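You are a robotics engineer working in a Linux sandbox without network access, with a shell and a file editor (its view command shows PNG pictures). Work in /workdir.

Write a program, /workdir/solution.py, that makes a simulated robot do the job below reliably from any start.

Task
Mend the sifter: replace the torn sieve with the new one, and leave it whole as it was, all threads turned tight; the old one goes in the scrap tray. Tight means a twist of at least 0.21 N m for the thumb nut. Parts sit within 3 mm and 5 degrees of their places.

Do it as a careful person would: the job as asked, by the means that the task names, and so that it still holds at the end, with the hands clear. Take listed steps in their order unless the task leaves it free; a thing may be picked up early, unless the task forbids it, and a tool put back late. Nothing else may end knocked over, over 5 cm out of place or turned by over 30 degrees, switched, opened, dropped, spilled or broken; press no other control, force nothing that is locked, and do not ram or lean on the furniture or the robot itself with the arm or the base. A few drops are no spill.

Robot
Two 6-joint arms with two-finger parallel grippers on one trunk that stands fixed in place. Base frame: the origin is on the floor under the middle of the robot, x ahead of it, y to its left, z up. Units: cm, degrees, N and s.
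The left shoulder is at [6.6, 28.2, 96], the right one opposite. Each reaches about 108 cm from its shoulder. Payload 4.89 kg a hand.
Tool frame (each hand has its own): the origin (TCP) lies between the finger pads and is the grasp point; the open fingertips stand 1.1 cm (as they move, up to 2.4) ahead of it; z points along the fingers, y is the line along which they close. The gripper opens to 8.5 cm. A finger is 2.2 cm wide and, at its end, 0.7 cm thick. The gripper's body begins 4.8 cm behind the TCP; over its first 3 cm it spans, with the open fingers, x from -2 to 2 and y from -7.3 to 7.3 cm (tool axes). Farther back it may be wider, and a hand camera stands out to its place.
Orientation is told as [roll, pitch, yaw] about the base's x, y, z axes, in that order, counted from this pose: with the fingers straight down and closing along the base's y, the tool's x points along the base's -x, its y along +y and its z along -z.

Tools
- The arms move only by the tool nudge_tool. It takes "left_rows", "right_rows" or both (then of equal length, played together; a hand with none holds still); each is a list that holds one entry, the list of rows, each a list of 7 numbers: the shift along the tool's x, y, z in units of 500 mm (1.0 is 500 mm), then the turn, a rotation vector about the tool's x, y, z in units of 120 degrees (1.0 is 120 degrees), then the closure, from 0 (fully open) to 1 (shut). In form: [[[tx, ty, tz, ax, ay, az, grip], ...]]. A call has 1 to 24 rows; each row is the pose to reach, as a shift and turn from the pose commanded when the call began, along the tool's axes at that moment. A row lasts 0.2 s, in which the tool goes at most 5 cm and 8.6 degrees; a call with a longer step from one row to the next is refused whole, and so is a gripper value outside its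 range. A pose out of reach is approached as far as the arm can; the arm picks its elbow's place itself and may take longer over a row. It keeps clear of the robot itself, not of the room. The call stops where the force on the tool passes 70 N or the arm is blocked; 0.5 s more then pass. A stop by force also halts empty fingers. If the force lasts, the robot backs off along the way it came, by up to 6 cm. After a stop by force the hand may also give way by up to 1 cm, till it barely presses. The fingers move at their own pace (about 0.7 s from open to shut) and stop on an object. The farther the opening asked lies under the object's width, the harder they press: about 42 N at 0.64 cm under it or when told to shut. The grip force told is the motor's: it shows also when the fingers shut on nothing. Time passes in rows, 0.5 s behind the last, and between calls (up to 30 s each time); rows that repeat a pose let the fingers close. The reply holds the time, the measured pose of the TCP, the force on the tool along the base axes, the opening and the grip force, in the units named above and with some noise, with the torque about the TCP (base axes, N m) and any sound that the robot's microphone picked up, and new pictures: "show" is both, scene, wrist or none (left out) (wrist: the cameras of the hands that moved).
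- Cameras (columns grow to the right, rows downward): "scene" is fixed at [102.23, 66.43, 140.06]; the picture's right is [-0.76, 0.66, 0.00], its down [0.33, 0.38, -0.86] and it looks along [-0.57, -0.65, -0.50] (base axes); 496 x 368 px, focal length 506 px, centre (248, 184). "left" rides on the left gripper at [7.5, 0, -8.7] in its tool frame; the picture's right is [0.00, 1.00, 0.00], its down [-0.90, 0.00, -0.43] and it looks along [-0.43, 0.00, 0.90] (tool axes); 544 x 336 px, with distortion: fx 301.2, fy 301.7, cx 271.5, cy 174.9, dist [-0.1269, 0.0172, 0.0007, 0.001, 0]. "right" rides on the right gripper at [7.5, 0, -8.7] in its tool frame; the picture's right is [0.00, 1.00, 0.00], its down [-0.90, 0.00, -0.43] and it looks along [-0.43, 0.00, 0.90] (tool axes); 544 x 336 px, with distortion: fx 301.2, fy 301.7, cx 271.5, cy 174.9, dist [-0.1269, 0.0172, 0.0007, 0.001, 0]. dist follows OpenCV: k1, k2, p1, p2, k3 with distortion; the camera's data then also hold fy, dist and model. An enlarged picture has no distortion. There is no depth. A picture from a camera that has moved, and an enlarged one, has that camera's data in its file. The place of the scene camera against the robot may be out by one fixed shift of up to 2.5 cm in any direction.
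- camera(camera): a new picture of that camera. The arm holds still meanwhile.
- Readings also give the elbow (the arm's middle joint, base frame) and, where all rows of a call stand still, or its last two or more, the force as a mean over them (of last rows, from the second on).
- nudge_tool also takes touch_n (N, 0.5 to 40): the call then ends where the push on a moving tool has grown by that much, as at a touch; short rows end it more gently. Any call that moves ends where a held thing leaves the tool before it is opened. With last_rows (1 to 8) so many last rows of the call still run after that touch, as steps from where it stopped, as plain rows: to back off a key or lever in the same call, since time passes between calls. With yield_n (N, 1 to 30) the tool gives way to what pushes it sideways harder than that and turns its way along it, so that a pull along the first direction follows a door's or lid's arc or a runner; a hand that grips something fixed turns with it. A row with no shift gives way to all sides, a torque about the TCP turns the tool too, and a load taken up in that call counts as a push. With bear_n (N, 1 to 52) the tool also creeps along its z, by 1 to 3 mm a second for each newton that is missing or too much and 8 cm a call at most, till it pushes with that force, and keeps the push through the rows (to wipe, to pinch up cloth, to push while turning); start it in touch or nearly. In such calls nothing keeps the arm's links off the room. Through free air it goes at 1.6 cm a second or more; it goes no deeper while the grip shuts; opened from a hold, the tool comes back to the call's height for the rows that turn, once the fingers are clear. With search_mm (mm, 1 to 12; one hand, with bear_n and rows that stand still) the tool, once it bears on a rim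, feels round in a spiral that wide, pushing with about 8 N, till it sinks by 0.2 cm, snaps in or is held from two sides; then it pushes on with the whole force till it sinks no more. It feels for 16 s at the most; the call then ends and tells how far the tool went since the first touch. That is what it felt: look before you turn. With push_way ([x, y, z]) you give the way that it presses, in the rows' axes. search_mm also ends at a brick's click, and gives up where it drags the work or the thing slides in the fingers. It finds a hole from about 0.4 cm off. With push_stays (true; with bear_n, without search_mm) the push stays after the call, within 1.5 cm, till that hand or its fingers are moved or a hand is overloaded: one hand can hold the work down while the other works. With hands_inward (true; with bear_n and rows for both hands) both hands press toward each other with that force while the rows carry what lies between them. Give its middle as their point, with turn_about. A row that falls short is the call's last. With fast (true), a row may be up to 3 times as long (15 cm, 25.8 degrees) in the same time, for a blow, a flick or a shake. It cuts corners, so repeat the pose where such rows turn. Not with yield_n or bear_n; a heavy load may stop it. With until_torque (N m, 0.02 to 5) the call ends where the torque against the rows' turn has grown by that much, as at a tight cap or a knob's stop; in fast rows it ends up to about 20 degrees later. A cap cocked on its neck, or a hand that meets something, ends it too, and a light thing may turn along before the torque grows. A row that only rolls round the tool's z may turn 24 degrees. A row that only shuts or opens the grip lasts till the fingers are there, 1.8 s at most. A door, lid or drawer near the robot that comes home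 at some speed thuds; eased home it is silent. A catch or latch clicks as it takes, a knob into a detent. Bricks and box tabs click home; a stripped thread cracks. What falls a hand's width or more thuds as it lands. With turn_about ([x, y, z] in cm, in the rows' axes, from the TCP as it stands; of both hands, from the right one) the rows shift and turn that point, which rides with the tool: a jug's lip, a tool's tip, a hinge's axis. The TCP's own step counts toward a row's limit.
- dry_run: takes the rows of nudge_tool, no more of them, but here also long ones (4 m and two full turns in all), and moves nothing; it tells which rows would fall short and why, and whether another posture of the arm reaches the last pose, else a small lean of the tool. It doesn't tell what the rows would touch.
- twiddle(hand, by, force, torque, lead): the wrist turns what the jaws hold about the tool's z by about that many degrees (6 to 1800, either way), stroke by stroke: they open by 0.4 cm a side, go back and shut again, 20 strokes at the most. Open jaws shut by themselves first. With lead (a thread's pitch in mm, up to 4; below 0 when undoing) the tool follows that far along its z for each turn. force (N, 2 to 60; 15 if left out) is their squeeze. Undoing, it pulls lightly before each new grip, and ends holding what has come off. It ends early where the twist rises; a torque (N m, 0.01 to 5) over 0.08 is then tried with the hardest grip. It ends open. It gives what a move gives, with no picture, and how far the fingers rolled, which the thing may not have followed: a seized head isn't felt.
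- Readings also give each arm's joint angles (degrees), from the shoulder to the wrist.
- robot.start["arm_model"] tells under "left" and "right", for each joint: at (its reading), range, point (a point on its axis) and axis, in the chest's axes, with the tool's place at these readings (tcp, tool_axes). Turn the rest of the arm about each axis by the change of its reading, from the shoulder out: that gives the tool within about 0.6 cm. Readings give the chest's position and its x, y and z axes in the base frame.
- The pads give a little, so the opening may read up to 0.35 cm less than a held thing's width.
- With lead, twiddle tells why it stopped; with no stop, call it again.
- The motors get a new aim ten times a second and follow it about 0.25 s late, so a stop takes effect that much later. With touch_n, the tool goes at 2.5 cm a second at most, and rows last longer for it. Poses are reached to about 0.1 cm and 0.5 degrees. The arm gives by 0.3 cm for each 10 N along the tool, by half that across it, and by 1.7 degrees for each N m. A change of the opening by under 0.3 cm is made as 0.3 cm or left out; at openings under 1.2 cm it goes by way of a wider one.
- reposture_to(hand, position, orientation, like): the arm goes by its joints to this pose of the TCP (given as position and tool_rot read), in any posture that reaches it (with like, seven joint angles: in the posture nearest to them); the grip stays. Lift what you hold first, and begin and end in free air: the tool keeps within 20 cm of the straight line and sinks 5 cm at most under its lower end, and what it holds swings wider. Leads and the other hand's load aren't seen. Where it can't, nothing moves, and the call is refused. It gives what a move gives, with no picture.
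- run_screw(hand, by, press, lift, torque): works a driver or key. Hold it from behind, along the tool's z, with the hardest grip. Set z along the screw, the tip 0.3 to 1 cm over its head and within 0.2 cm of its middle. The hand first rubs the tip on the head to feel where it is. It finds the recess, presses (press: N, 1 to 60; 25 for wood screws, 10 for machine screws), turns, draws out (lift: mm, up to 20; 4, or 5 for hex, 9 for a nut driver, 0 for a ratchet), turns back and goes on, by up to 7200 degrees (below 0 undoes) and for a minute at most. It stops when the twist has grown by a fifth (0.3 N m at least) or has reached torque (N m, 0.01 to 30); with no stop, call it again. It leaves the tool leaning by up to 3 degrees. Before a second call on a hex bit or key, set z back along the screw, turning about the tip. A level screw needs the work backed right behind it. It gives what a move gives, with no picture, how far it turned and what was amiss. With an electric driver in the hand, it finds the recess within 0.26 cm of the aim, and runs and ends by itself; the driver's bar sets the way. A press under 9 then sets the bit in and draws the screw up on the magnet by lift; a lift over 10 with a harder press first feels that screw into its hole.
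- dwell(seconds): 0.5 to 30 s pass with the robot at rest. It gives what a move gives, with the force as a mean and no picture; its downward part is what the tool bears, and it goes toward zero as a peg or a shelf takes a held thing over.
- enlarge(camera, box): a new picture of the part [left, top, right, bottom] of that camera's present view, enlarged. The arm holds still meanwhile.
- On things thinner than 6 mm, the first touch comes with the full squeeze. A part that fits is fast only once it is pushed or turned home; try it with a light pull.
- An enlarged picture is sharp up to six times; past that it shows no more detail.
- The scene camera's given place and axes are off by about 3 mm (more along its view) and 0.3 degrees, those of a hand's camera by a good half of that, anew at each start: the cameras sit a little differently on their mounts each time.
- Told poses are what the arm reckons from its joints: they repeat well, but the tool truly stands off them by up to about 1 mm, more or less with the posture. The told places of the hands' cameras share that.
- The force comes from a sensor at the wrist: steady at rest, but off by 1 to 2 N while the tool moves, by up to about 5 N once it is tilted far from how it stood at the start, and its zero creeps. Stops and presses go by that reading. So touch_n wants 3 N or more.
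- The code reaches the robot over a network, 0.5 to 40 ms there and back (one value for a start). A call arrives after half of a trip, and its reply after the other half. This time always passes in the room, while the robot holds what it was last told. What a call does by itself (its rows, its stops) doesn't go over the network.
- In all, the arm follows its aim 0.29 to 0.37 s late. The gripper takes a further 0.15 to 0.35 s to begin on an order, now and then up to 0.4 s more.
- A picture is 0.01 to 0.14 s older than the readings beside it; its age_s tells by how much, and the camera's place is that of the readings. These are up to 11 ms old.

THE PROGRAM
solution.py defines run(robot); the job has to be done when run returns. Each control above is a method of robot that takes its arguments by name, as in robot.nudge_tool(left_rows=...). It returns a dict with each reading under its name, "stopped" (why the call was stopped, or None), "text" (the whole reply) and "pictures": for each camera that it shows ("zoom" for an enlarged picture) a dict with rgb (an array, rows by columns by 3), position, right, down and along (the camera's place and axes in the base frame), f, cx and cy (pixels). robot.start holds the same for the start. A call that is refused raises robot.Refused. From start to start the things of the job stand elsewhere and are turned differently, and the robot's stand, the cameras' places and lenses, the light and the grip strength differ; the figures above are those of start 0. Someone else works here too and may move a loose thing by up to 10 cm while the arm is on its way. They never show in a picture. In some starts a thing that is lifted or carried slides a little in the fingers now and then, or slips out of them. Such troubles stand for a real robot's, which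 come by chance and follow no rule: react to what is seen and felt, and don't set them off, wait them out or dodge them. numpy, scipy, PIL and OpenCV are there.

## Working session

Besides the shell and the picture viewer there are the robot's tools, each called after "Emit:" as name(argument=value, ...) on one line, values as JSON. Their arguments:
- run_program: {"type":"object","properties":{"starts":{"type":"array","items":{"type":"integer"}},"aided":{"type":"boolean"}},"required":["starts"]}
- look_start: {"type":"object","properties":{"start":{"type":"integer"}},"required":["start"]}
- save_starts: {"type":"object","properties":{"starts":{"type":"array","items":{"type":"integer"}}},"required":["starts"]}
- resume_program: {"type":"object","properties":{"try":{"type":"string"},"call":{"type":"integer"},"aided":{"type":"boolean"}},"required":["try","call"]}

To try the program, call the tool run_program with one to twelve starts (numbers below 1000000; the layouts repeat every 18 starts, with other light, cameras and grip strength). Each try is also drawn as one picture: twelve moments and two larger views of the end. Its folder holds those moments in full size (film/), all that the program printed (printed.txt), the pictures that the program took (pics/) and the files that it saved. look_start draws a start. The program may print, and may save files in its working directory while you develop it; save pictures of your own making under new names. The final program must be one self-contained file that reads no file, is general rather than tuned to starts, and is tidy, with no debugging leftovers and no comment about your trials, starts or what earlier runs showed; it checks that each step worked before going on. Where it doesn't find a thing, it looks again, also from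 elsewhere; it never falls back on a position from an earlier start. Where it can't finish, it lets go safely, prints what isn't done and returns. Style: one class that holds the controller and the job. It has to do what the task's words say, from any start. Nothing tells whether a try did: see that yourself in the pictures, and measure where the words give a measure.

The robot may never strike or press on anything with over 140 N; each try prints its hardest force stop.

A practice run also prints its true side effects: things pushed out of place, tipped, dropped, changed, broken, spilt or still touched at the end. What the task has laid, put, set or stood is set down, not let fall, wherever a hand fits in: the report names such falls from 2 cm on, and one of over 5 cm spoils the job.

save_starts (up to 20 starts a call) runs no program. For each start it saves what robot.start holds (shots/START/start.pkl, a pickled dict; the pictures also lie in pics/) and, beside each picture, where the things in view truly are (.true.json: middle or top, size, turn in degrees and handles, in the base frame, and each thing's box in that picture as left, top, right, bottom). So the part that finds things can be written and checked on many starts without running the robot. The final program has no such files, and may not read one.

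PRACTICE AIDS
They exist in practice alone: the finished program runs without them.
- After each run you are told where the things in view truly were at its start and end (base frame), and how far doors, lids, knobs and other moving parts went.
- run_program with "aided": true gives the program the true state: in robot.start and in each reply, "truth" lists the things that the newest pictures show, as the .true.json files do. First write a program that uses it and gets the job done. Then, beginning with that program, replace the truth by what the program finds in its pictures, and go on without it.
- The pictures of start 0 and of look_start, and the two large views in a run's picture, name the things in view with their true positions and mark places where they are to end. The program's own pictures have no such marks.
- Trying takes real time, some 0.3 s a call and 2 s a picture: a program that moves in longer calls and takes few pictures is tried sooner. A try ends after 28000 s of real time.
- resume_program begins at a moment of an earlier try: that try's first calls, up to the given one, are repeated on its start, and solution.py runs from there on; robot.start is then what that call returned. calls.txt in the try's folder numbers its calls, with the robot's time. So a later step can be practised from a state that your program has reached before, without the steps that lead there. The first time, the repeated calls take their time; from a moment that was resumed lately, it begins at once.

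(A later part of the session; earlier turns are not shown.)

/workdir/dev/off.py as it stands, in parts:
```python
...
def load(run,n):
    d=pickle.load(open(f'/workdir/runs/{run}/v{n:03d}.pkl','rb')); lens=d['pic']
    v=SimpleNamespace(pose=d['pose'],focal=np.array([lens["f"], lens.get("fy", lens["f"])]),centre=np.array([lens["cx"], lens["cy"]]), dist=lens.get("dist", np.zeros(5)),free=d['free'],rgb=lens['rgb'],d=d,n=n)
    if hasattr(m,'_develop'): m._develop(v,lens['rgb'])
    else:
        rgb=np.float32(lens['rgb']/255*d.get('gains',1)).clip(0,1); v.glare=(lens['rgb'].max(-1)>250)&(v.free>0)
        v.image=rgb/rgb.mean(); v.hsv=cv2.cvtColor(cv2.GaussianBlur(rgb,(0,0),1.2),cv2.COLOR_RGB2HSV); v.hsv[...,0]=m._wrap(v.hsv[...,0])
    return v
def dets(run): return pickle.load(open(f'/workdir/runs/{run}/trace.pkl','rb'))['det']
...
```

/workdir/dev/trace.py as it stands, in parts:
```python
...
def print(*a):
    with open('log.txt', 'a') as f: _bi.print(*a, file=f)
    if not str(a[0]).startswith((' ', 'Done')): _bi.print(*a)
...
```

```bash
cd /workdir && cat > /tmp/be.py <<'EOF'
import sys; sys.path.insert(0,'/workdir/dev')
from off import *
np.set_printoptions(precision=3,suppress=True,linewidth=170,sign=' ')
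G={}
for d in sorted(glob.glob('/workdir/runs/037*')+glob.glob('/workdir/runs/04[68]*')):
    run=os.path.basename(d)
    for n,sh,near,reach,r in dets(run):
        if reach>1.5 or not r or r[0][1]<.8 or 'rod' in sh: continue
        v=pickle.load(open(f'{d}/v{n:03d}.pkl','rb'))
        if not v['cal'] or v['arm']!='left' or not v['truth']: continue
        p=r[0][0]; key={'nut':'nut','bar':'clamp','lid':'lid'}.get(sh,'sieve')
        c=[x for x in v['truth'] if 'centre' in x and key in x['name'] and abs(x['foot_top_z'][1]-p[2,3])<.4 and np.hypot(*(x['centre'][:2]-p[:2,3]))<.6]
        if not c: continue
        e=p[:2,3]-c[0]['centre'][:2]; h=v['hand']; off=(p[:2,3]-v['pose'][:2,3])@h[:2,:2]
        G.setdefault((sh,int((v['pose'][2,3]-p[2,3])//6*6)),[]).append([*(e@h[:2,:2]),*e,c[0]['foot_top_z'][1]-p[2,3],off[0]])
for k in sorted(G):
    A=np.array(G[k])
    if len(A)>8: print(k,len(A),'hand xy',A[:,:2].mean(0),A[:,:2].std(0),'base',A[:,2:4].mean(0),'dz %.2f offx %.1f'%(A[:,4].mean(),A[:,5].mean()))
EOF
python /tmp/be.py; grep -h calibrate runs/04[68]*/log.txt | sed 's/.*None//' | python -c "
import sys,re,numpy as np
A=np.array([[float(x) for x in re.findall(r'-?\d+\.\d*',l)] for l in sys.stdin]); print(A.mean(0).round(3),A.std(0).round(3),len(A))"
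```

```text
('bar', 12) 112 hand xy [-0.058 -0.021] [ 0.08  0.07] base [ 0.003 -0.025] dz 0.03 offx 7.5
('lid', 12) 122 hand xy [-0.046 -0.003] [ 0.079  0.067] base [ 0.003 -0.02 ] dz 0.02 offx 7.5
('nut', 6) 913 hand xy [ 0.001  0.007] [ 0.072  0.074] base [-0.005 -0.01 ] dz 0.03 offx 7.5
('nut', 12) 70 hand xy [ 0.002 -0.006] [ 0.085  0.077] base [-0.011 -0.   ] dz 0.00 offx 7.1
('nut', 18) 76 hand xy [-0.003  0.012] [ 0.069  0.064] base [-0.001 -0.009] dz -0.00 offx 7.6
('nut', 24) 35 hand xy [ 0.018 -0.004] [ 0.063  0.087] base [-0.011  0.012] dz 0.00 offx 7.5
('sieve', 12) 122 hand xy [-0.046 -0.016] [ 0.074  0.078] base [-0.014 -0.009] dz 0.02 offx 7.5
('sieve', 18) 87 hand xy [-0.043 -0.023] [ 0.078  0.087] base [-0.006 -0.007] dz 0.07 offx 5.0
('sieve', 24) 26 hand xy [-0.046 -0.003] [ 0.072  0.079] base [-0.022  0.   ] dz 0.00 offx 5.0
('torn sieve', 12) 10 hand xy [-0.096 -0.019] [ 0.043  0.068] base [-0.042 -0.018] dz -0.00 offx 7.5
('torn sieve', 18) 24 hand xy [-0.028 -0.005] [ 0.068  0.07 ] base [-0.017 -0.017] dz 0.00 offx 7.5
[ 0.026 -0.037  0.053 -0.004  0.037 -0.055] [0.096 0.109 0.248 0.066 0.093 0.122] 33
```

```bash
cd /workdir; ls; wc -l src/*.py; cat mk.sh; diff -r src /tmp/src_048 && echo same; cat src/0_head.py src/1_job.py
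```

```text
dev
lg.sh
mk.sh
mont.py
pics
runs
shots
solution.py
src
start0
summ.py
  112 src/0_head.py
  138 src/1_job.py
  120 src/2_threads.py
  139 src/3_handling.py
  232 src/4_finding.py
  217 src/5_planning.py
   69 src/6_motion.py
  253 src/7_vision.py
  108 src/8_geom.py
 1388 total
#!/bin/sh
cd /workdir; cat src/*.py > solution.py; [ "$1" = dev ] && cat dev/trace.py $2 >> solution.py; python -c "import ast;ast.parse(open('solution.py').read())"; wc -l solution.py
same
"""Mend the sifter: take it apart, scrap the torn sieve and rebuild it with the new one.

Lengths are in cm and angles in degrees. Poses are 4 x 4 matrices in the base frame. A part's
origin is the middle of its top. A hand's origin is its TCP, with z from the fingers up to the
wrist, y along the closing line and x away from the camera. A grip is the hand's pose in the
frame of the part. One arm works at a time while the other waits at its side.
"""
import itertools
import math
from types import SimpleNamespace

import cv2
import numpy as np
from numpy.linalg import inv, norm
from scipy.optimize import least_squares
from scipy.spatial.transform import Rotation

# The robot.
TOOL_AXES = np.diag([-1.0, 1.0, -1.0, 1.0])
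UPPER_ARM, FOREARM, ARM_OFFSET, WRIST_LINK, HAND_LENGTH = 42.5, 39.2, 13.3, 10.0, 24.2
WRIST_RANGE = 168.0
EASY_REACH = 86.0
FULL_OPENING = 8.5
FINGERTIP, FINGER_WIDTH = 2.5, 2.2
PINCH = 1.8

# The sifter, and the table that it stands on.
TABLE = 76.0
ROD_OFFSET = 8.0
ROD_TOP = TABLE + 20.0
NUT_TOP = TABLE + 20.7
BAR_TOP = TABLE + 19.1
LID_TOP = TABLE + 17.7
TOP_RIM = TABLE + 15.3
SIEVE_STEP = 3.2
TRAY_FLOOR = TABLE + 0.4
THREAD_PITCH = 0.125
THREAD_TURNS = 6.2
SEAT_TORQUE, SLIP_TORQUE, FULL_TORQUE = 0.12, 0.26, 0.34

# The ways that a dropped nut may lie, each a quarter turn on from the one before.
NUT_LIES = ("nut", "nut on edge", "upturned nut")

# The red, green and blue of the fingers, by which each camera's colour cast is judged.
FINGER_COLOUR = (1.08, 1.0, 0.97)

# Colours as lowest and highest hue, saturation and value.
GREY = ((-180, 0.0, 0.1), (180, 0.25, 1.0))
DULL = ((-180, 0.0, 0.2), (180, 0.45, 1.0))
PALE = ((15, 0.1, 0.45), (65, 0.6, 1.0))
RED = ((-25, 0.25, 0.2), (14, 1.0, 1.0))
WOOD = ((15, 0.3, 0.12), (45, 0.9, 1.0))

# The share of a thing's outline that a picture has to bear out.
GLIMPSED, CLEARLY_SEEN, BEYOND_DOUBT = 0.55, 0.65, 0.76

# How far a picture of a held part may be out, along and about the part's axes.
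LARGEST_BIAS = (0.4, 0.4, 0.5, 2.5, 2.5, 2.5)

# The rolls and pitches from which a thing that may lie askew is fitted.
TILTS = ((0, 0), (15, 0), (-15, 0), (0, 15), (0, -15))

# How far round the sifter, and round where it fell, a thing may lie propped up on another.
HEAP_REACH = 10

# The map of the table: its corner and its size, in cells of 1 cm.
MAP_CORNER, MAP_SIZE = (10, -90), (120, 180)


class SifterMender:
    """Controls both arms and does the job.

    A step that is worth another go raises InterruptedError; RuntimeError ends the job.
    """

    def __init__(self, robot):
        self.robot = robot
        self.state = robot.start
        self.shapes = self._make_shapes()
        self.arms = [self._make_arm("left", 1), self._make_arm("right", -1)]
        self.arm = self.arms[1]
        self.held = self.grip = self.bias = None
        self.stand = self.table_room = None
        self.snags = []

        def thing(name, shape, top=None, x=0.0, mounted=True):
            seat = None if top is None else self._pose(x=x, z=top)
            lies = [self.shapes[lie] for lie in (NUT_LIES if shape == "nut" else [shape])]
            return SimpleNamespace(name=name, shape=lies[0], lies=lies, seat=seat, misses=0,
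                                   mounted=mounted, lost=False, pose=None, spot=None)

        self.nuts = [thing("first nut", "nut", NUT_TOP, -ROD_OFFSET),
                     thing("second nut", "nut", NUT_TOP, ROD_OFFSET)]
        self.bar = thing("clamp bar", "bar", BAR_TOP)
        self.lid = thing("lid", "lid", LID_TOP)
        self.upper = thing("upper sieve", "sieve", TOP_RIM)
        self.torn = thing("torn sieve", "torn sieve", TOP_RIM - SIEVE_STEP)
        self.lower = thing("lower sieve", "sieve", TOP_RIM - 2 * SIEVE_STEP)
        self.new = thing("new sieve", "sieve", TOP_RIM - SIEVE_STEP, mounted=False)
        self.tray = thing("scrap tray", "tray", mounted=False)
        self.things = [*self.nuts, self.bar, self.lid, self.upper, self.torn, self.new,
                       self.lower, self.tray]

    def _make_arm(self, name, side):
        start, chest = self.state, np.array(self.state["chest axes"]).T
        hand = self._pose(*start[f"{name}_position"], *start[f"{name}_tool_rot"])
        base = start["chest position"] + chest @ start["arm_model"][name]["point"][0]
        return SimpleNamespace(
            name=name, side=side, base=base, opening=FULL_OPENING, lens=start["pictures"][name],
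            mount=inv(hand) @ self._camera_pose(start["pictures"][name]), correction=None,
            gains=None, home=self._pose(*base + (36, 6 * side, 24)))

    # ---- The job

    def run(self):
        covers = [self.bar, self.lid, self.upper]
        steps = [("find the sifter, the new sieve and the tray", self._survey)]
        steps += [(f"unscrew the {nut.name}", self._unscrew, nut) for nut in self.nuts]
        steps += [(f"take off the {part.name}", self._park, part) for part in covers]
        steps += [("put the torn sieve in the tray", self._scrap)]
        steps += [(f"put on the {part.name}", self._mount, part)
                  for part in (self.new, *covers[::-1])]
        steps += [(f"screw the {nut.name} tight", self._screw_on, nut) for nut in self.nuts]
        try:
            while steps:
                self._attempt(*steps[0])
                print("Done:", steps.pop(0)[0])
        except (RuntimeError, InterruptedError, self.robot.Refused) as error:
            print(f"Giving up: {error}. Not done:", "; ".join(step[0] for step in steps))
        self._withdraw()

    def _attempt(self, title, step, *arguments):
        """Do a step, going on from wherever a mishap has left the part."""
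        for attempt in range(1, 16):
            try:
                for thing in self.things:
                    if thing.lost:
                        self._search(thing)
                if self.held and attempt % 4 == 0:
                    self._park(self.held)
                return step(*arguments)
            except InterruptedError as error:
                print(f"Trying again to {title}: {error}")
        raise RuntimeError(f"could not {title}")

    def _withdraw(self):
        """Set down whatever is still held and take the hand clear."""
        for action in (lambda: self._park(self.held), self._release):
            try:
                if self.held:
                    action()
            except (RuntimeError, InterruptedError, self.robot.Refused) as error:
                print("While letting go:", error)
        try:
            self._travel(self.arm.home)
        except (InterruptedError, self.robot.Refused) as error:
            print("While withdrawing:", error)

    def _survey(self):
        """Find the things of the job, map the bare table and set aside a spot for each part."""
        wanted = [(self.nuts[0].shape, NUT_TOP)]
        wanted += [(thing.shape, TABLE + thing.shape.height) for thing in (self.new, self.tray)]
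        views, found = [], [[], [], []]
        for arm in self.arms:
            self._use(arm)
            for view in self._sweep():
                views.append(view)
                for sightings, (shape, z) in zip(found, wanted):
                    sightings += self._detect(view, shape, self._centre_of(view, z), 35)
            stand = self._pair(found[0], found[0])
            if stand is not None and all(found):
                break
        else:
            raise InterruptedError("something is not in sight")
        self._set_stand(stand)
        self.new.pose, self.tray.pose = (max(seen, key=lambda s: s[1])[0] for seen in found[1:])
        self._map_table(views)
        if not self._plan(self.torn, self._tray_places(), self._choices(self.torn)):
            self._reserve(self.torn, self.arms)
        for nut in self.nuts:
            self._reserve(nut, [self._plan_turning(nut).arm])
        for part in (self.bar, self.upper, self.lid):
            self._reserve(part, [self._nearest_arm(part)])

    def _park(self, part):
        """Set a part down on its spot on the table."""
        if part.spot is None:
            self._reserve(part, [self.arm if self.held else self._nearest_arm(part)])
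        spot = self._at_height(part.spot, TABLE + part.shape.height)
        places = self._turns(spot, part.lies[0].period)
        self._fetch(part, places, self._choices(part), relay=False)
        score, place = self._easiest(self.arm, part, self.grip, places)
        if score == -math.inf or self._set_down(place) > 1.0:
            self._block(part)
            raise InterruptedError(f"the spot for the {part.name} is not free")
        self._release()
        self._confirm(part, place, 1.5)

    def _scrap(self):
        torn, tray = self.torn, self.tray
        self._fetch(torn, self._tray_places(), self._choices(torn))
        self._sight(tray, 5.0)
        score, place = self._easiest(self.arm, torn, self.grip, self._tray_places())
        if score == -math.inf or self._set_down(place) > 0.8:
            raise InterruptedError("the sieve does not reach the floor of the tray")
        self._release()
        torn.spot = None
        self._confirm(torn, place, 1.5)

    def _tray_places(self):
        return self._turns(self._at_height(self.tray.pose, TRAY_FLOOR + self.torn.shape.height), 0)

    def _mount(self, part):
        """Nest a sieve or the lid in the sieve below, or pass the bar over the rods."""
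        self._fetch(part, [self.stand @ part.seat], self._choices(part, 8))
        self._travel(self._hover(self.stand @ part.seat @ self.grip))
        if part is self.bar:
            self._sight_stand()
            place, lead_in = self.stand @ part.seat, ROD_TOP - LID_TOP
        else:
            below = self._top_part()
            self._sight(below)
            place, lead_in = self._at_height(below.pose, part.seat[2, 3]), 0.7
        aim = self._pose(x=(0.0, 0.15, -0.15)[part.misses % 3])
        if self._set_down(place @ aim, lead_in) > 0.48:
            part.misses += 1
            raise InterruptedError(f"the {part.name} does not go home")
        self._release()
        self._confirm(part, place, 0.3)
        part.mounted, part.spot = True, None

    def _unscrew(self, nut):
        if nut.mounted:
            work = self._plan_turning(nut)
            self._surround(nut, work, work.low)
            self._run_off(nut, work)
        self._park(nut)

    def _screw_on(self, nut):
        work = self._plan_turning(nut)
        if nut.mounted:
            self._surround(nut, work, work.high)
        else:
            self._start_thread(nut, work)
        tight = self._run_on(nut, work)
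        self._release()
        if not tight:
            self._unscrew(nut)
            raise InterruptedError(f"the {nut.name} does not tighten on the bar")
```

```bash
cd /workdir; cat src/2_threads.py src/3_handling.py
```

```text
    # ---- Threads

    def _surround(self, nut, work, yaw):
        """Bring the open fingers round a nut on its rod."""
        self._use(work.arm)
        for _ in range(3):
            nut.pose = self._with_yaw(nut.pose, yaw)
            if self._reach_for(nut, work.grip):
                return
        raise InterruptedError(f"the {nut.name} keeps moving")

    def _start_thread(self, nut, work):
        """Set a nut on its rod and give it the first turn."""
        if nut.shape is not nut.lies[0]:
            self._tip_over(nut)
            raise InterruptedError(f"the {nut.name} had to be turned over")
        mouth = NUT_TOP + THREAD_TURNS * THREAD_PITCH
        place = self._with_yaw(self._at_height(self.stand @ nut.seat, mouth), work.high)
        self._fetch(nut, [place], [(work.arm, work.grip)])
        self._travel(self._hover(place @ self.grip))
        rod = self._inspect(*self._rod_mark(nut))
        if rod is None:
            self._sight_stand()
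            raise InterruptedError("the stand has moved")
        place[:2, 3] = rod[:2, 3]
        unloaded = self._weigh()
        if abs(self._set_down(place)) > 0.45:
            raise InterruptedError(f"the {nut.name} does not rest on its rod")
        nut.pose = place
        self._turn(nut, work, -work.span, 14)
        if not self._is_caught(unloaded):
            raise InterruptedError(f"the {nut.name} has not caught the thread")
        self.held, nut.mounted, nut.spot = None, True, None

    def _run_off(self, nut, work):
        """Undo a nut stroke by stroke, until it comes away with a light pull."""
        unloaded = self._weigh()
        self._close_on(nut, 0.0)
        for _ in range(math.ceil((THREAD_TURNS + 2) * 360 / work.span)):
            self._turn(nut, work, work.span)
            if not self._is_caught(unloaded):
                self._take(nut, work.grip)
                return self._lift()
            self._regrip(nut, work, work.low, nut.shape.squeeze)
        self._release()
        raise InterruptedError(f"the {nut.name} does not come off")

    def _run_on(self, nut, work):
        """Run a nut down its thread, slowly over the last turn. Tells if it is tight on the bar."""
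        while (to_go := (nut.pose[2, 3] - NUT_TOP) / THREAD_PITCH * 360) > -720:
            self._regrip(nut, work, work.high, nut.shape.squeeze)
            angle, rate = (min(work.span, to_go - 200), 23) if to_go > 260 else (work.span, 6)
            if (self._turn(nut, work, -angle, rate, until_torque=SEAT_TORQUE)
                    and all(self._tighten(nut, work) for _ in range(2))):
                return nut.pose[2, 3] < NUT_TOP + 0.28
        return False

    def _tighten(self, nut, work):
        """Twist a nut slowly with a new, hard grip. Tells if it is tight.

        It is if it stands the full torque, or most of it while the fingers slip round.
        """
        self._regrip(nut, work, min(self._yaw_within(work) + 60, work.high), 0.0)
        preload = np.clip(self._reading("ft_torque")[2], -0.15, 0.05)
        stopped = self._turn(nut, work, -47, 2, until_torque=float(FULL_TORQUE - preload))
        return stopped or self._reading("ft_torque")[2] > SLIP_TORQUE

    def _turn(self, nut, work, angle, rate=23, loaded=True, **options):
        """Turn the hand about a nut's axis. Tells if the twist stopped it.

        With the nut in the fingers, the hand follows the thread and applies the trim.
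        """
        grip = self.grip if self.held else work.grip
        if not np.allclose(grip[:2, 2:], 0):
            rate = min(rate, 8)
        hand, lead = self._hand(), loaded * THREAD_PITCH / 360
        trim = loaded * work.trim @ hand[:3, :3] / work.span
        stopped = self._play(
            [self._pose(*trim * abs(a)) @ inv(grip) @ self._pose(z=lead * a, yaw=a) @ grip
             for a in np.linspace(0, angle, int(abs(angle) // rate) + 2)[1:]], **options)
        if stopped and "torque" not in stopped:
            self._release()
            raise InterruptedError(stopped)
        sign, change = math.copysign(1, angle), self._values(self._hand()) - self._values(hand)
        nut.pose = self._pose(z=lead * sign * ((sign * change[5] + 15) % 360 - 15)) @ nut.pose
        return bool(stopped)

    def _regrip(self, nut, work, yaw, opening):
        """Take a new grip on a nut on its rod, at another yaw.

        The stand slides easily, so what the last stroke has dragged it by is trimmed off the next.
        """
        self._set_opening(nut.shape.width + 1.3)
        self._turn(nut, work, yaw - self._yaw_within(work), loaded=False)
        seen = self._observe(nut.shape, nut.pose, 0.7)
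        if seen is not None:
            drift = seen[:3, 3] - nut.pose[:3, 3]
            work.trim = (work.trim - 0.7 * drift).clip(-0.4, 0.4)
            self._set_stand(self._pose(*drift) @ self.stand)
            nut.pose = seen
        self._follow([self._with_yaw(nut.pose, yaw) @ work.grip])
        self._close_on(nut, opening)

    def _yaw_within(self, work):
        middle = (work.low + work.high) / 2
        return middle + self._wrap(self._values(self._hand())[5] - middle)

    def _is_caught(self, unloaded):
        """Whether the thread holds the gripped nut against a light pull."""
        for _ in range(3):
            self._follow([self._pose(z=0.15) @ self._hand()], hold=3)
            if self._reading("mean force")[2] < unloaded - 3.0:
                return True
        return False

    def _weigh(self):
        """The upward force that the wrist reads at rest."""
        self._play([np.eye(4)] * 3)
        return self._reading("mean force")[2]

    # ---- Picking up and setting down

    def _fetch(self, part, places, choices, relay=True):
        """Pick a part up so that it can be set down at one of the places."""
        for _ in range(5):
            if self.held is part:
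                return
            plan = self._plan(part, places, choices)
            if plan is None and relay:
                self._reserve(part, self.arms)
                self._park(part)
            elif plan is None:
                self._block(part)
                part.lost = not part.mounted
                self._make_room(part)
                raise InterruptedError(f"no grip suits the {part.name} and its spot")
            else:
                arm, grip, part.pose = plan
                self._use(arm)
                if self._reach_for(part, grip):
                    self._pick_up(part, grip)
        if self.held is not part:
            raise InterruptedError(f"the {part.name} is not where it was seen")

    def _make_room(self, part):
        """If a part can't be gripped as it lies, move its nearest neighbour that can."""
        def free(thing):
            turns = self._turns(thing.pose, thing.shape.period)
            return self._plan(thing, turns, self._choices(thing)) is not None

        others = [other for other in (*self.nuts, self.bar, self.lid, self.upper, self.new)
                  if not other.mounted and self._apart(other.pose, part.pose) < 15 and free(other)]
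        if others and not free(part):
            other = min(others, key=lambda other: self._apart(other.pose, part.pose))
            other.spot = None
            self._park(other)

    def _pick_up(self, part, grip):
        """Close the fingers on a part and lift it. Only a picture tells where they hold the bar."""
        self._close_on(part, part.shape.squeeze)
        self._take(part, grip)
        resting = part.mounted or math.isclose(part.pose[2, 3], TABLE + part.shape.height)
        if not self._gauge(resting) and resting and part is self.bar:
            self._back_off(part, self._hand(), f"the {part.name} is not held by its middle")
        self._lift()

    def _take(self, part, grip):
        self.held, self.grip, self.bias = part, grip, np.eye(4)

    def _tip_over(self, nut):
        """Turn a nut that does not lie upright by a quarter turn, and set it down so."""
        before = nut.shape
        after = nut.lies[[lie is before for lie in nut.lies].index(True) - 1]
        quarter = after.lie @ inv(before.lie)
        self._reserve(nut, [self._nearest_arm(nut)])
        spot = self._at_height(nut.spot, TABLE + after.height)
        places = [place @ quarter for place in self._turns(spot, 0)]
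        self._fetch(nut, places, [(arm, self._make_grip(before, lean, yaw)) for arm in self.arms
                                  for lean, yaw in ((55, 0), (35, 180))])
        nut.shape, self.grip, self.bias = after, quarter @ self.grip, np.eye(4)
        self._attempt(f"turn the {nut.name} over", self._park, nut)
        if nut.shape is nut.lies[0]:
            self._examine(nut, nut.shape, nut.pose)

    def _reach_for(self, part, grip):
        """Bring the open fingers round a part. False if it turns out to be elsewhere."""
        if self.arm.correction is None:
            self._calibrate(part)
        self._travel(self._hover(part.pose @ grip), part.shape.opening + (part.pose[2, 2] < 0.95))
        self._sight(part, from_here=True)
        hand, goal = self._hand(), part.pose @ grip
        if self._apart(hand, goal) > 1.0 or norm((hand - goal)[:3, :3]) > 0.3:
            return False
        if self._lower(goal) > 0.25:
            self._back_off(part, goal, f"the fingers do not get round the {part.name}")
        return True

    def _close_on(self, part, opening):
        self._set_opening(opening)
        if not self._grips(part):
            self._back_off(part, self._hand(), f"the fingers have missed the {part.name}")

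    def _back_off(self, part, hand, reason):
        """Leave a grip that has failed. It is avoided from now on, and a loose part sought anew."""
        self.snags.append(hand)
        part.lost = not part.mounted
        self._release()
        raise InterruptedError(reason)

    def _grips(self, part):
        width, nominal = self._reading("grip_width"), part.shape.width
        return self._reading("grip_force") > 5 and max(0.15, nominal - 0.5) < width < nominal + 0.6

    def _lift(self):
        """Draw the held part straight up, and leave it if it sticks."""
        part, start = self.held, self._hand()
        clear = self._at_height(start, min(start[2, 3] + 3.0, self._hover(start)[2, 3]))
        if self._follow([clear], 1.0, hold=0, touch_n=12):
            self._follow([start])
            self._release()
            raise InterruptedError(f"the {part.name} sticks")
        part.mounted = False
        self._travel(self._hover(self._hand()))

    def _set_down(self, place, lead_in=0.0):
        """Lower the held part on to a place until it bears. Returns how far above it stays."""
        self._travel(self._hover(place @ self.grip))
        self._gauge()
        goal = place @ self.grip
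        if self._ease(self.arm, goal, self.held) == -math.inf:
            raise InterruptedError(f"the {self.held.name} lies too askew in the fingers")
        self._travel(self._hover(goal))
        if self._lower(goal, lead_in + 0.8, 1.2) > 0.2 and lead_in:
            self._follow([self._pose(z=-0.5) @ goal], 0.1, hold=0, touch_n=7)
        self._gauge()
        rim = self._ring(self.held.shape.radius + max(self.held.shape.centres))[0]
        return self._apply(self._hand() @ inv(self.grip), rim)[:, 2].max() - place[2, 3]

    def _lower(self, goal, slow=0.4, beyond=0.0):
        """Go straight down to a pose or past it, but only until something is felt."""
        if self._apart(self._hand(), goal) > 4.0:
            raise InterruptedError("the arm has fallen short")
        for z, step, force in ((slow, 2.0, 6), (-beyond, 0.12, 4)):
            above = self._at_height(goal, self._hand()[2, 3])
            if self._follow([above, self._pose(z=z) @ goal], step, hold=0, touch_n=force):
                break
        return self._hand()[2, 3] - goal[2, 3]

    def _release(self):
        """Open the fingers a little and rise clear."""
        part, self.held = self.held, None
        if part:
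            part.pose = self._resting(self._hand() @ inv(self.grip))
        self._set_opening(min(FULL_OPENING, self._reading("grip_width") + 1.3))
        self._travel(self._hover(self._hand()))

    def _resting(self, pose):
        return self._with_yaw(pose, self._values(pose)[5])
```

```bash
cd /workdir; cat src/4_finding.py src/5_planning.py
```

```text
    # ---- Finding things

    def _sweep(self):
        """Wide pictures from high over the working arm's side of the table."""
        for x, y, z in ((40, 40, 120), (62, 50, 118), (76, 30, 114), (58, 22, 120),
                        (44, 8, 120), (66, 0, 114)):
            self._travel(self._pose(x, y * self.arm.side, z), FULL_OPENING)
            yield self._picture()

    def _sight(self, thing, reach=1.5, from_here=False):
        """Bring a thing's pose up to date."""
        seen = self._observe(thing.shape, thing.pose) if from_here else None
        if seen is None:
            seen = self._inspect(thing.shape, thing.pose, reach)
        tolerance = 1.0 if self.arm.correction is None else 0.35
        if thing.mounted and (seen is None or self._apart(seen, thing.pose) > tolerance):
            self._sight_stand()
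            seen = self._inspect(thing.shape, thing.pose)
        if seen is None:
            thing.lost = not thing.mounted
            raise InterruptedError(f"the {thing.name} is not where it was")
        thing.pose = seen

    def _confirm(self, part, place, tolerance):
        """Check that a part lies where it was set down."""
        seen = self._observe(part.shape, place)
        if seen is None or self._apart(seen, place) > tolerance:
            seen = self._inspect(part.shape, place)
        part.pose, part.lost = place if seen is None else seen, seen is None
        if seen is None or self._apart(seen, place) > tolerance:
            raise InterruptedError(f"the {part.name} is not seen in its place")

    def _search(self, thing):
        """Find a thing that was dropped or moved: round where it last was, then anywhere."""
        near = self._at_height(self._resting(thing.pose), TABLE + thing.shape.height)
        tried = []

        def views():
            for height, turn in ((28, 0), (36, 120), (36, 120)):
                self._take_stance(thing.shape, near, height, turn)
                yield self._picture()
            for arm in sorted(self.arms, key=lambda arm: arm is not self.arm):
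                if arm is self.arm or not self.held:
                    self._use(arm)
                    yield from self._sweep()

        for view in views():
            for shape, pose in self._glimpses(view, thing):
                if all(norm((pose - other)[:3, 2:] * (5, 1)) > 2.0 for other in tried):
                    if self._examine(thing, shape, pose):
                        return
                    tried.append(pose)
        raise RuntimeError(f"the {thing.name} is nowhere to be seen")

    def _glimpses(self, view, thing):
        """How a picture may show a thing on the table or on the sifter, the likeliest first."""
        floors = [(self._centre_of(view, TABLE), min(0.7 * (view.pose[2, 3] - TABLE), 35)),
                  (self._pose(*thing.pose[:2, 3], TABLE), HEAP_REACH)]
        floors += [(self._at_height(self.stand, self._top_part().seat[2, 3] - depth), HEAP_REACH)
                   for depth in (0.7, 3.5)]
        fits = [(self._apart(pose, thing.pose) / 100 - support, shape, pose)
                for shape in thing.lies for floor, reach in floors for pose, support in
                self._detect(view, shape, self._pose(z=shape.height) @ floor, reach, True)
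                if not self._is_another(thing, pose)]
        return [(shape, pose) for _, shape, pose in sorted(fits, key=lambda fit: fit[0])
                if any(self._posture(arm, self._resting(pose)).spare > -12 for arm in self.arms)]

    def _top_part(self):
        return next(thing for thing in self.things if thing.mounted and thing.seat[0, 3] == 0)

    def _is_another(self, thing, pose):
        """Whether a sighting is of a known thing that looks alike, as the lid's knob does a nut."""
        return any(math.dist(other.pose[:3, 3], pose[:3, 3]) < 2.0 for other in self.things
                   if other is not thing and other is not self.held
                   and (abs(other.shape.radius - thing.shape.radius) < 0.1
                        or other is self.lid and thing is not self.bar))

    def _examine(self, thing, shape, near):
        """Look closely at what may be a lost thing, and if it is, note how it lies."""
        floor = near[2, 3] - shape.height
        floor = TABLE if floor < TABLE + 2.5 else floor
        guesses = [(lie, self._at_height(self._resting(near), floor + lie.height))
                   for lie in thing.lies] + [(shape, near)] * bool(near[2, 2] < 0.97)
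        for turn in (0, 120):
            self._take_stance(shape, near, 9, turn)
            view = self._picture(self._apply(near, self._hull(shape, 2.0)))
            fits = [(support + 0.1 * (lie is self.shapes["upturned nut"]), lie, pose)
                    for lie, guess in guesses
                    for pose, support in self._detect(view, lie, guess, 2.0, True)
                    if support >= BEYOND_DOUBT and not self._is_another(thing, pose)]
            if fits:
                _, thing.shape, thing.pose = max(fits, key=lambda fit: fit[0])
                thing.lost = False
                return True
        return False

    def _rod_mark(self, nut):
        """What shows at the top of a nut's rod, and its pose."""
        if nut.mounted:
            return nut.shape, nut.pose
        shape = self.shapes["rod in bar" if self.bar.mounted else "bare rod"]
        return shape, self._at_height(self.stand @ nut.seat, ROD_TOP)

    def _sight_stand(self):
        """Bring the stand's pose up to date from its two rods."""
        for turn in (0, 120, 120, 120):
            ends = [self._inspect(*self._rod_mark(nut)) for nut in self.nuts]
            stand = self._pair(*([] if end is None else [(end, 1)] for end in ends))
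            if stand is not None:
                return self._set_stand(stand)
            top = self._top_part()
            self._take_stance(top.shape, top.pose, 16, turn)
            view = self._picture()
            for middle, _ in self._detect(view, top.shape, self.stand @ top.seat, 14)[:1]:
                stand = self._pair(*(
                    [fit for fit in self._detect(view, shape, self._at_height(middle, end[2, 3]), 9)
                     if abs(self._apart(fit[0], middle) - ROD_OFFSET) < 0.6]
                    for shape, end in map(self._rod_mark, self.nuts)))
                self._set_stand(self._at_height(middle, 0) if stand is None else stand)
        raise InterruptedError("the rods of the stand are not in sight")

    def _pair(self, firsts, seconds):
        """The stand's pose from the best two sightings that lie as far apart as its rods."""
        axis = (1, 0) if self.stand is None else self.stand[:2, 0]
        pairs = [(p + q, a[:2, 3], b[:2, 3]) for a, p in firsts for b, q in seconds
                 if abs(self._apart(a, b) - 2 * ROD_OFFSET) < 0.6 and (b - a)[:2, 3] @ axis >= 0]
        if not pairs:
            return None
        _, a, b = max(pairs, key=lambda pair: pair[0])
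        return self._pose(*(a + b) / 2, yaw=math.degrees(math.atan2(*(b - a)[::-1])))

    def _set_stand(self, stand):
        self.stand = stand
        for thing in self.things:
            if thing.mounted:
                z = (thing.seat if thing.pose is None else thing.pose)[2, 3]
                thing.pose = self._at_height(stand @ thing.seat, z)

    def _inspect(self, shape, near, reach=1.5):
        """The pose of a thing close to where it is expected, from one of two sides; or None."""
        for turn in (0, 90):
            self._take_stance(shape, near, 2 + 2 * reach, turn)
            if (seen := self._observe(shape, near, reach)) is not None:
                return seen
        return None

    def _observe(self, shape, near, reach=1.5):
        """The pose of a thing close to where it is expected, from where the hand is; or None."""
        view = self._picture(self._apply(near, self._hull(shape, reach)))
        seen = self._detect(view, shape, near, reach)
        return seen[0][0] if seen and seen[0][1] >= CLEARLY_SEEN else None

    def _gauge(self, resting=False):
        """Measure how the held part lies in the fingers. Tells if the picture shows it there.

        While the part still rests, its pose is known. What the picture is out by then is taken
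        off all later measurements.
        """
        part, hand = self.held, self._hand()
        expected = hand @ inv(self.grip) @ inv(self.bias)
        view = self._picture(self._apply(expected, self._hull(part.shape, 0.6)), hide_held=False)
        freedom = (0.3, 0.1, 0.3, 1.5, 3.0, 1.0)
        pose, support = self._best_fit(view, part.shape, [expected], freedom)
        if resting:
            bias = inv(pose) @ part.pose
            if support >= BEYOND_DOUBT and all(np.abs(self._values(bias)) < LARGEST_BIAS):
                self.bias, self.grip = bias, inv(part.pose) @ hand
            return support >= CLEARLY_SEEN
        if support < BEYOND_DOUBT + 0.04:
            slides = itertools.product((0, -0.5, 0.5), (0, -0.6, 0.6), (0, -8, 8))
            starts = [expected @ self._pose(x=x, z=z, pitch=pitch) for x, z, pitch in slides]
            pose, support = self._best_fit(view, part.shape, starts, freedom)
        if support >= BEYOND_DOUBT:
            self.grip = inv(pose @ self.bias) @ hand
        return support >= CLEARLY_SEEN

    def _calibrate(self, thing):
        """Find how the camera sits on its mount, from views of one thing from all round."""
        arm = self.arm
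        self._travel(self._hover(self._hand()), FULL_OPENING)
        self._sight(thing)
        toward = (arm.base - thing.pose[:3, 3]) * (1, 1, 0)
        heading = self._posture(arm, thing.pose).heading
        cameras, pixels = [], []
        for back, height, turn in ((3.5, 6, 150), (8, 12, 110), (3.5, 6, 50),
                                   (3.5, 6, -50), (8, 12, -110), (3.5, 6, -150)):
            position = thing.pose[:3, 3] + back * toward / norm(toward) + (0, 0, height)
            self._travel(self._within_reach(self._pose(*position, yaw=heading + turn)))
            view = self._picture(self._apply(thing.pose, self._hull(thing.shape, 1.0)))
            for pose, _ in self._detect(view, thing.shape, thing.pose, 1.0)[:1]:
                cameras.append(view)
                pixels.append(self._project(view, pose[:3, 3]))
        if len(cameras) < 4:
            raise InterruptedError(f"the {thing.name} shows in too few pictures")

        def errors(unknown):
            point = thing.pose[:3, 3] + (*unknown[6:], 0)
            misses = [unknown[:6] / (0.2, 0.2, 0.5, 0.2, 0.2, 0.2)]
            for camera, pixel in zip(cameras, pixels):
                moved = SimpleNamespace(**{**vars(camera),
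                                           "pose": camera.pose @ self._pose(*unknown[:6])})
                misses.append((self._project(moved, point) - pixel)
                              / self._scale(camera, thing.pose) / 0.015)
            return np.concatenate(misses)

        result = least_squares(errors, np.zeros(8), loss="soft_l1", f_scale=2.0)
        if np.abs(result.fun).max() > 10:
            raise InterruptedError(f"the views of the {thing.name} disagree")
        arm.correction = self._pose(*result.x[:6])

    def _map_table(self, views):
        """For each cell of the table's plane, the distance to its edge or to anything foreign."""
        cells, wood, seen = self._cells(), 0, 0
        stand = np.concatenate([self._apply(self._at_height(self.stand, z), self._ring(9.5)[0]
                                            * (1, 0.6, 1)) for z in (TABLE, NUT_TOP)])
        for view in views:
            self._mask(view, stand)
            pixels = self._project(view, cells)
            wood += self._sample(self._coloured(view, WOOD), pixels)
            seen += self._sample(view.free, pixels)
        bare = np.uint8((wood > 0.45 * seen) & (seen > 0.5))
        known = [self._columns(thing, thing.pose) for thing in (self.new, self.tray)]
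        for x, y, radius, _ in np.concatenate([self._stand_columns(), *known]):
            bare[norm(cells[..., :2] - (x, y), axis=-1) < radius + 1.5] = 1
        bare = cv2.morphologyEx(bare, cv2.MORPH_CLOSE, np.ones((3, 3), np.uint8))
        self.table_room = cv2.distanceTransform(bare, cv2.DIST_L2, 5) - 0.5

    @staticmethod
    def _cells():
        x, y = (corner + np.arange(size) for corner, size in zip(MAP_CORNER, MAP_SIZE))
        return np.stack(np.meshgrid(x, y, [TABLE]), axis=-1)[:, :, 0]

    # ---- Planning

    def _choices(self, part, steepest=35):
        """The arms and grips that may be used on a part: upright, or leaning for more reach."""
        leans = [lean for lean in (0, 8, -8, 16, -16, 25, -25, 35, -35) if abs(lean) <= steepest]
        return [(arm, self._make_grip(part.shape, lean, yaw, way)) for lean in leans
                for arm in self.arms for yaw in (0, 180)
                for way in ((1, -1) if part.shape.pinch[0] else (1,))]

    def _make_grip(self, shape, lean=0, yaw=0, way=1):
        """A grip that leans about the closing line and keeps the fingertips off the table."""
        side, depth = shape.pinch
        angle = math.radians(abs(lean))
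        lowest = (FINGERTIP - PINCH) * math.cos(angle) + FINGER_WIDTH / 2 * math.sin(angle)
        depth = max(depth, lowest + 0.1 - shape.height)
        return self._pose(y=way * side, z=depth, pitch=lean) @ self._pose(z=PINCH, yaw=yaw)

    def _turns(self, pose, period):
        """A pose turned by every multiple of a period; any turn will do for a round thing."""
        return [pose @ self._pose(yaw=yaw) for yaw in range(0, 360, period or 20)]

    def _plan(self, part, places, choices):
        """The easiest arm, grip and reading of the part's pose for a move to one of the places."""
        sources = [part.pose] if part.mounted else self._turns(part.pose, part.shape.period)
        best, plan = -math.inf, None
        for arm, grip in choices:
            lean = math.degrees(math.acos(min(1, grip[2, 2])))
            cost = lean / 3 + 3 * (arm is not self.arm)
            if 10 - cost > best and not (part.mounted and lean > 10):
                end, _ = self._easiest(arm, part, grip, places)
                start, source = self._easiest(arm, part, grip, sources, 1.5)
                if start + end - cost > best:
                    best, plan = start + end - cost, (arm, grip, source)
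        return plan

    def _easiest(self, arm, part, grip, poses, bonus=0.0):
        """Score and pose of the easiest of a part's poses; the first one gets a bonus."""
        twist = self._posture(self.arm, self._hand()).twist
        scores = [self._ease(arm, pose @ grip, part) - bonus * (index > 0)
                  - abs(self._posture(arm, pose @ grip).twist - twist) / 300
                  for index, pose in enumerate(poses)]
        return max(scores), poses[int(np.argmax(scores))]

    def _plan_turning(self, nut):
        """The arm, grip and range of yaws that give the longest strokes on a nut's rod."""
        plans = []
        for arm, lean in itertools.product(self.arms, (0, 8, -8)):
            grip = self._make_grip(nut.lies[0], lean)
            seat = self.stand @ nut.seat
            yaws = self._posture(arm, seat).heading + np.arange(-160, 161, 10)
            usable = [self._ease(arm, self._with_yaw(seat, yaw) @ grip, nut) > -math.inf
                      for yaw in yaws]
            for good, run in itertools.groupby(zip(usable, yaws), key=lambda pair: pair[0]):
                run = [yaw for _, yaw in run]
                if good and run[-1] - run[0] >= 80:
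                    merit = run[-1] - run[0] - 10 * abs(lean) + (arm is self._nearest_arm(self.lid))
                    plans.append(SimpleNamespace(arm=arm, grip=grip, low=run[0], high=run[-1],
                                                 span=run[-1] - run[0], trim=np.zeros(3),
                                                 merit=merit))
        if not plans:
            raise RuntimeError(f"the {nut.name} is out of reach")
        return max(plans, key=lambda plan: plan.merit)

    def _nearest_arm(self, thing):
        """The first arm, unless only the other one has the thing within easy reach."""
        where = (self.stand if thing.mounted or thing.pose is None else thing.pose)[:2, 3]
        return min(self.arms, key=lambda arm: max(EASY_REACH, math.dist(arm.base[:2], where)))

    def _reserve(self, part, arms):
        """Choose a spot of bare table for a part, near the stand and in reach of the arms."""
        cells = self._cells()[..., :2]
        room = self.table_room
        taken = [self._columns(other, pose) for other in self.things if other is not part
                 for pose in (other.pose, other.spot) if pose is not None]
        for x, y, radius, _ in np.concatenate([self._stand_columns(), *taken]):
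            room = np.minimum(room, norm(cells - (x, y), axis=-1) - radius)
        distance = norm(cells - self.stand[:2, 3], axis=-1)
        cost = distance - 1.2 * np.minimum(self.table_room - part.shape.radius, 12)
        for arm in arms:
            cost += 10 * np.maximum(norm(cells - arm.base[:2], axis=-1) - EASY_REACH, 0)
        best, part.spot = -math.inf, None
        for yaw in range(0, part.shape.period or 1, 15):
            axis = self._pose(yaw=yaw)[:2, 0]
            margin = np.min([self._sample(room, cells - MAP_CORNER + x * axis)
                             for x in part.shape.centres], axis=0) - part.shape.radius
            merit = np.where((distance > 18) & (margin > 2), 4 * np.minimum(margin, 4) - cost,
                             -math.inf)
            if merit.max() > best:
                best, cell = merit.max(), cells.reshape(-1, 2)[merit.argmax()]
                part.spot = self._pose(*cell, TABLE + part.shape.height, yaw=yaw)
        if part.spot is None:
            raise RuntimeError(f"there is no room on the table for the {part.name}")

    def _block(self, part):
        """Give up a part's spot for good."""
        away = norm(self._cells()[..., :2] - part.spot[:2, 3], axis=-1)
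        self.table_room, part.spot = np.minimum(self.table_room, away), None

    def _take_stance(self, shape, pose, height, turn):
        """Go where the camera sees a thing past the fingers and whatever they hold."""
        roll, pitch, yaw = self._values(self._hand())[3:]
        tilt = (roll, pitch) if self.held else (0, 0)
        camera = self._camera(self.arm.lens, self.arm.mount, np.eye(4))
        points = self._apply(pose, self._hull(shape, 0.3))
        twist = self._posture(self.arm, self._hand()).twist
        best, stance = -math.inf, None
        for change, x, y in itertools.product(range(-180, 180, 30), (-4, 0, 6, 14),
                                              (0, -4, 4, -8, 8, -13, 13)):
            hand = self._with_yaw(pose, yaw + turn + change) @ self._pose(-x, -y, height, *tilt)
            offset = (hand @ self.arm.mount - pose)[:2, 3]
            cost = (abs(change) / 60 + math.hypot(x + 2, y) / 8
                    + norm(pose[:2, 2] - offset / max(norm(offset), 20)) * 8 * norm(pose[:2, 2]))
            if 10 - cost > best:
                hand = self._hover(hand)
                posture = self._posture(self.arm, hand)
                shown = self._sample(camera.free, self._project(camera, self._apply(
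                    inv(hand), points))).mean()
                merit = 10 * shown - cost - abs(posture.twist - twist) / 300
                if posture.spare > 0.5 and abs(posture.twist) < WRIST_RANGE and merit > best:
                    best, stance = merit, hand
        if stance is not None:
            self._travel(stance)

    def _within_reach(self, pose, spare=1.0):
        """A safe pose at or above the given one, drawn toward the arm as far as need be."""
        toward = (self.arm.base - pose[:3, 3]) * (1, 1, 0)
        while self._posture(self.arm, self._hover(pose)).spare < spare:
            pose = self._pose(*0.3 * toward / norm(toward)) @ pose
        return self._hover(pose)

    def _ease(self, arm, pose, part):
        """How comfortably a hand works on a part at a pose, up to 5; minus infinity if it can't."""
        posture = self._posture(arm, pose)
        if posture.spare < 0.3 or abs(posture.twist) > WRIST_RANGE or pose[2, 2] < 0.45:
            return -math.inf
        spare = self._posture(arm, self._hover(pose, arm=arm, part=part)).spare
        spheres = self._spheres(posture, pose, part.shape.opening)
        columns = [self._columns(other, other.pose) for other in self.things
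                   if other is not part and other is not self.tray and other.pose is not None
                   and (other.seat is None or not other.mounted or not self._covers(other, part))]
        gap, dip = self._gaps(spheres, np.concatenate([self._stand_columns(), *columns]))
        clearance = np.min(gap[dip > 0], initial=2.5)
        if spare < 0.3 or clearance < 0.4 or min(spheres[:, 2] - spheres[:, 3]) < TABLE - 0.2:
            return -math.inf
        snags = sum(math.dist(pose[:3, 3], snag[:3, 3]) < 2.0
                    and abs(pose[:3, 1] @ snag[:3, 1]) > 0.85 for snag in self.snags)
        return min(spare, 2.5) + clearance - 15 * abs(pose[2, 1]) - 3 * snags

    @staticmethod
    def _covers(other, part):
        """Whether a thing has to come off before a part of the sifter can be handled."""
        return other.seat[2, 3] > part.seat[2, 3]

    def _hover(self, pose, arm=None, part=None):
        """The given pose, raised as far as the hand and its load need to move sideways."""
        spheres = self._spheres(self._posture(arm or self.arm, pose), pose, 4.0)
        part = part or self.held
        if part:
            shape = part.shape
            load = (pose @ inv(self.grip) if part is self.held
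                    else self._resting(pose) @ inv(self._make_grip(shape)))
            bottom = self._apply(load, self._hull(shape, 0.0))[:, 2].min()
            extent = shape.radius + shape.pinch[0] + max(shape.centres)
            spheres = np.r_[spheres, [(*pose[:2, 3], bottom + extent, extent)]]
        columns = [(0, 0, math.inf, TABLE + 4.0)]
        if self.stand is not None:
            columns.append((*self.stand[:2, 3], ROD_OFFSET + 1.5, NUT_TOP))
        gap, dip = self._gaps(spheres, np.array(columns))
        return self._pose(z=max(0.0, (dip + 1.0 - 3 * np.maximum(gap - 2.0, 0)).max())) @ pose

    @staticmethod
    def _gaps(spheres, columns):
        """For each sphere and upright column, their level gap and how far the top overlaps."""
        gap = norm(spheres[:, None, :2] - columns[:, :2], axis=-1) - spheres[:, 3:] - columns[:, 2]
        return gap, columns[:, 3] - spheres[:, 2:3] + spheres[:, 3:]

    def _spheres(self, posture, pose, opening):
        """The hand, its camera and the forearm as rows of x, y, z and radius."""
        spheres = [(-7.5, 0, 10, 3.0), (0, 0, 11, 4.6), (0, 0, 17, 4.6), (0, 0, HAND_LENGTH, 4.5)]
        for side in (-1, 1):
            spheres += [(0, side * (opening / 2 + 0.2), 1.1 - FINGERTIP, 1.1),
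                        (0, side * (opening / 2 + 1.5), 2.5, 1.8), (0, side * 4.5, 6.5, 2.5)]
        spheres = np.array(spheres)
        return np.r_[np.c_[self._apply(pose, spheres[:, :3]), spheres[:, 3]],
                     np.c_[posture.links, np.full(len(posture.links), 4.5)]]

    def _columns(self, thing, pose):
        """A thing as rows of x, y, radius and top."""
        centres = self._apply(pose, [(x, 0, 0) for x in thing.shape.centres])
        return np.insert(centres, 2, thing.shape.radius, axis=1)

    def _stand_columns(self):
        columns = np.array([(side * x, 0, radius, top) for side in (-1, 1) for x, radius, top
                            in ((4.0, 8.9, TABLE + 1.8), (ROD_OFFSET, 0.8, ROD_TOP - 0.8))])
        columns[:, :2] = self._apply(self.stand, columns[:, :3] * (1, 1, 0))[:, :2]
        return columns

    @staticmethod
    def _posture(arm, pose):
        """Spare reach, heading, wrist twist and points along the forearm for a hand's pose."""
        up = pose[:3, 2]
        wrist = pose[:3, 3] + HAND_LENGTH * up - arm.base
        heading = math.atan2(wrist[1], wrist[0]) + arm.side * math.asin(
            min(1, ARM_OFFSET / math.hypot(*wrist[:2])))
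        across = np.array([-math.sin(heading), math.cos(heading), 0])
        forward = np.cross(across, up)
        bend = wrist - WRIST_LINK * forward / norm(forward)
        end = bend + arm.side * ARM_OFFSET * across
        length = norm(end)
        along = min(UPPER_ARM, (UPPER_ARM ** 2 - FOREARM ** 2 + length ** 2) / (2 * length))
        rise = math.sqrt(UPPER_ARM ** 2 - along ** 2)
        elbow = (end * along + np.cross(end, across) * rise) / length
        return SimpleNamespace(
            spare=UPPER_ARM + FOREARM - length, heading=math.degrees(heading),
            twist=math.degrees(math.atan2(-forward @ pose[:3, 1], forward @ pose[:3, 0])),
            links=arm.base + np.r_[np.linspace(bend, end, 3), np.linspace(end, elbow, 7)[1:]])
```

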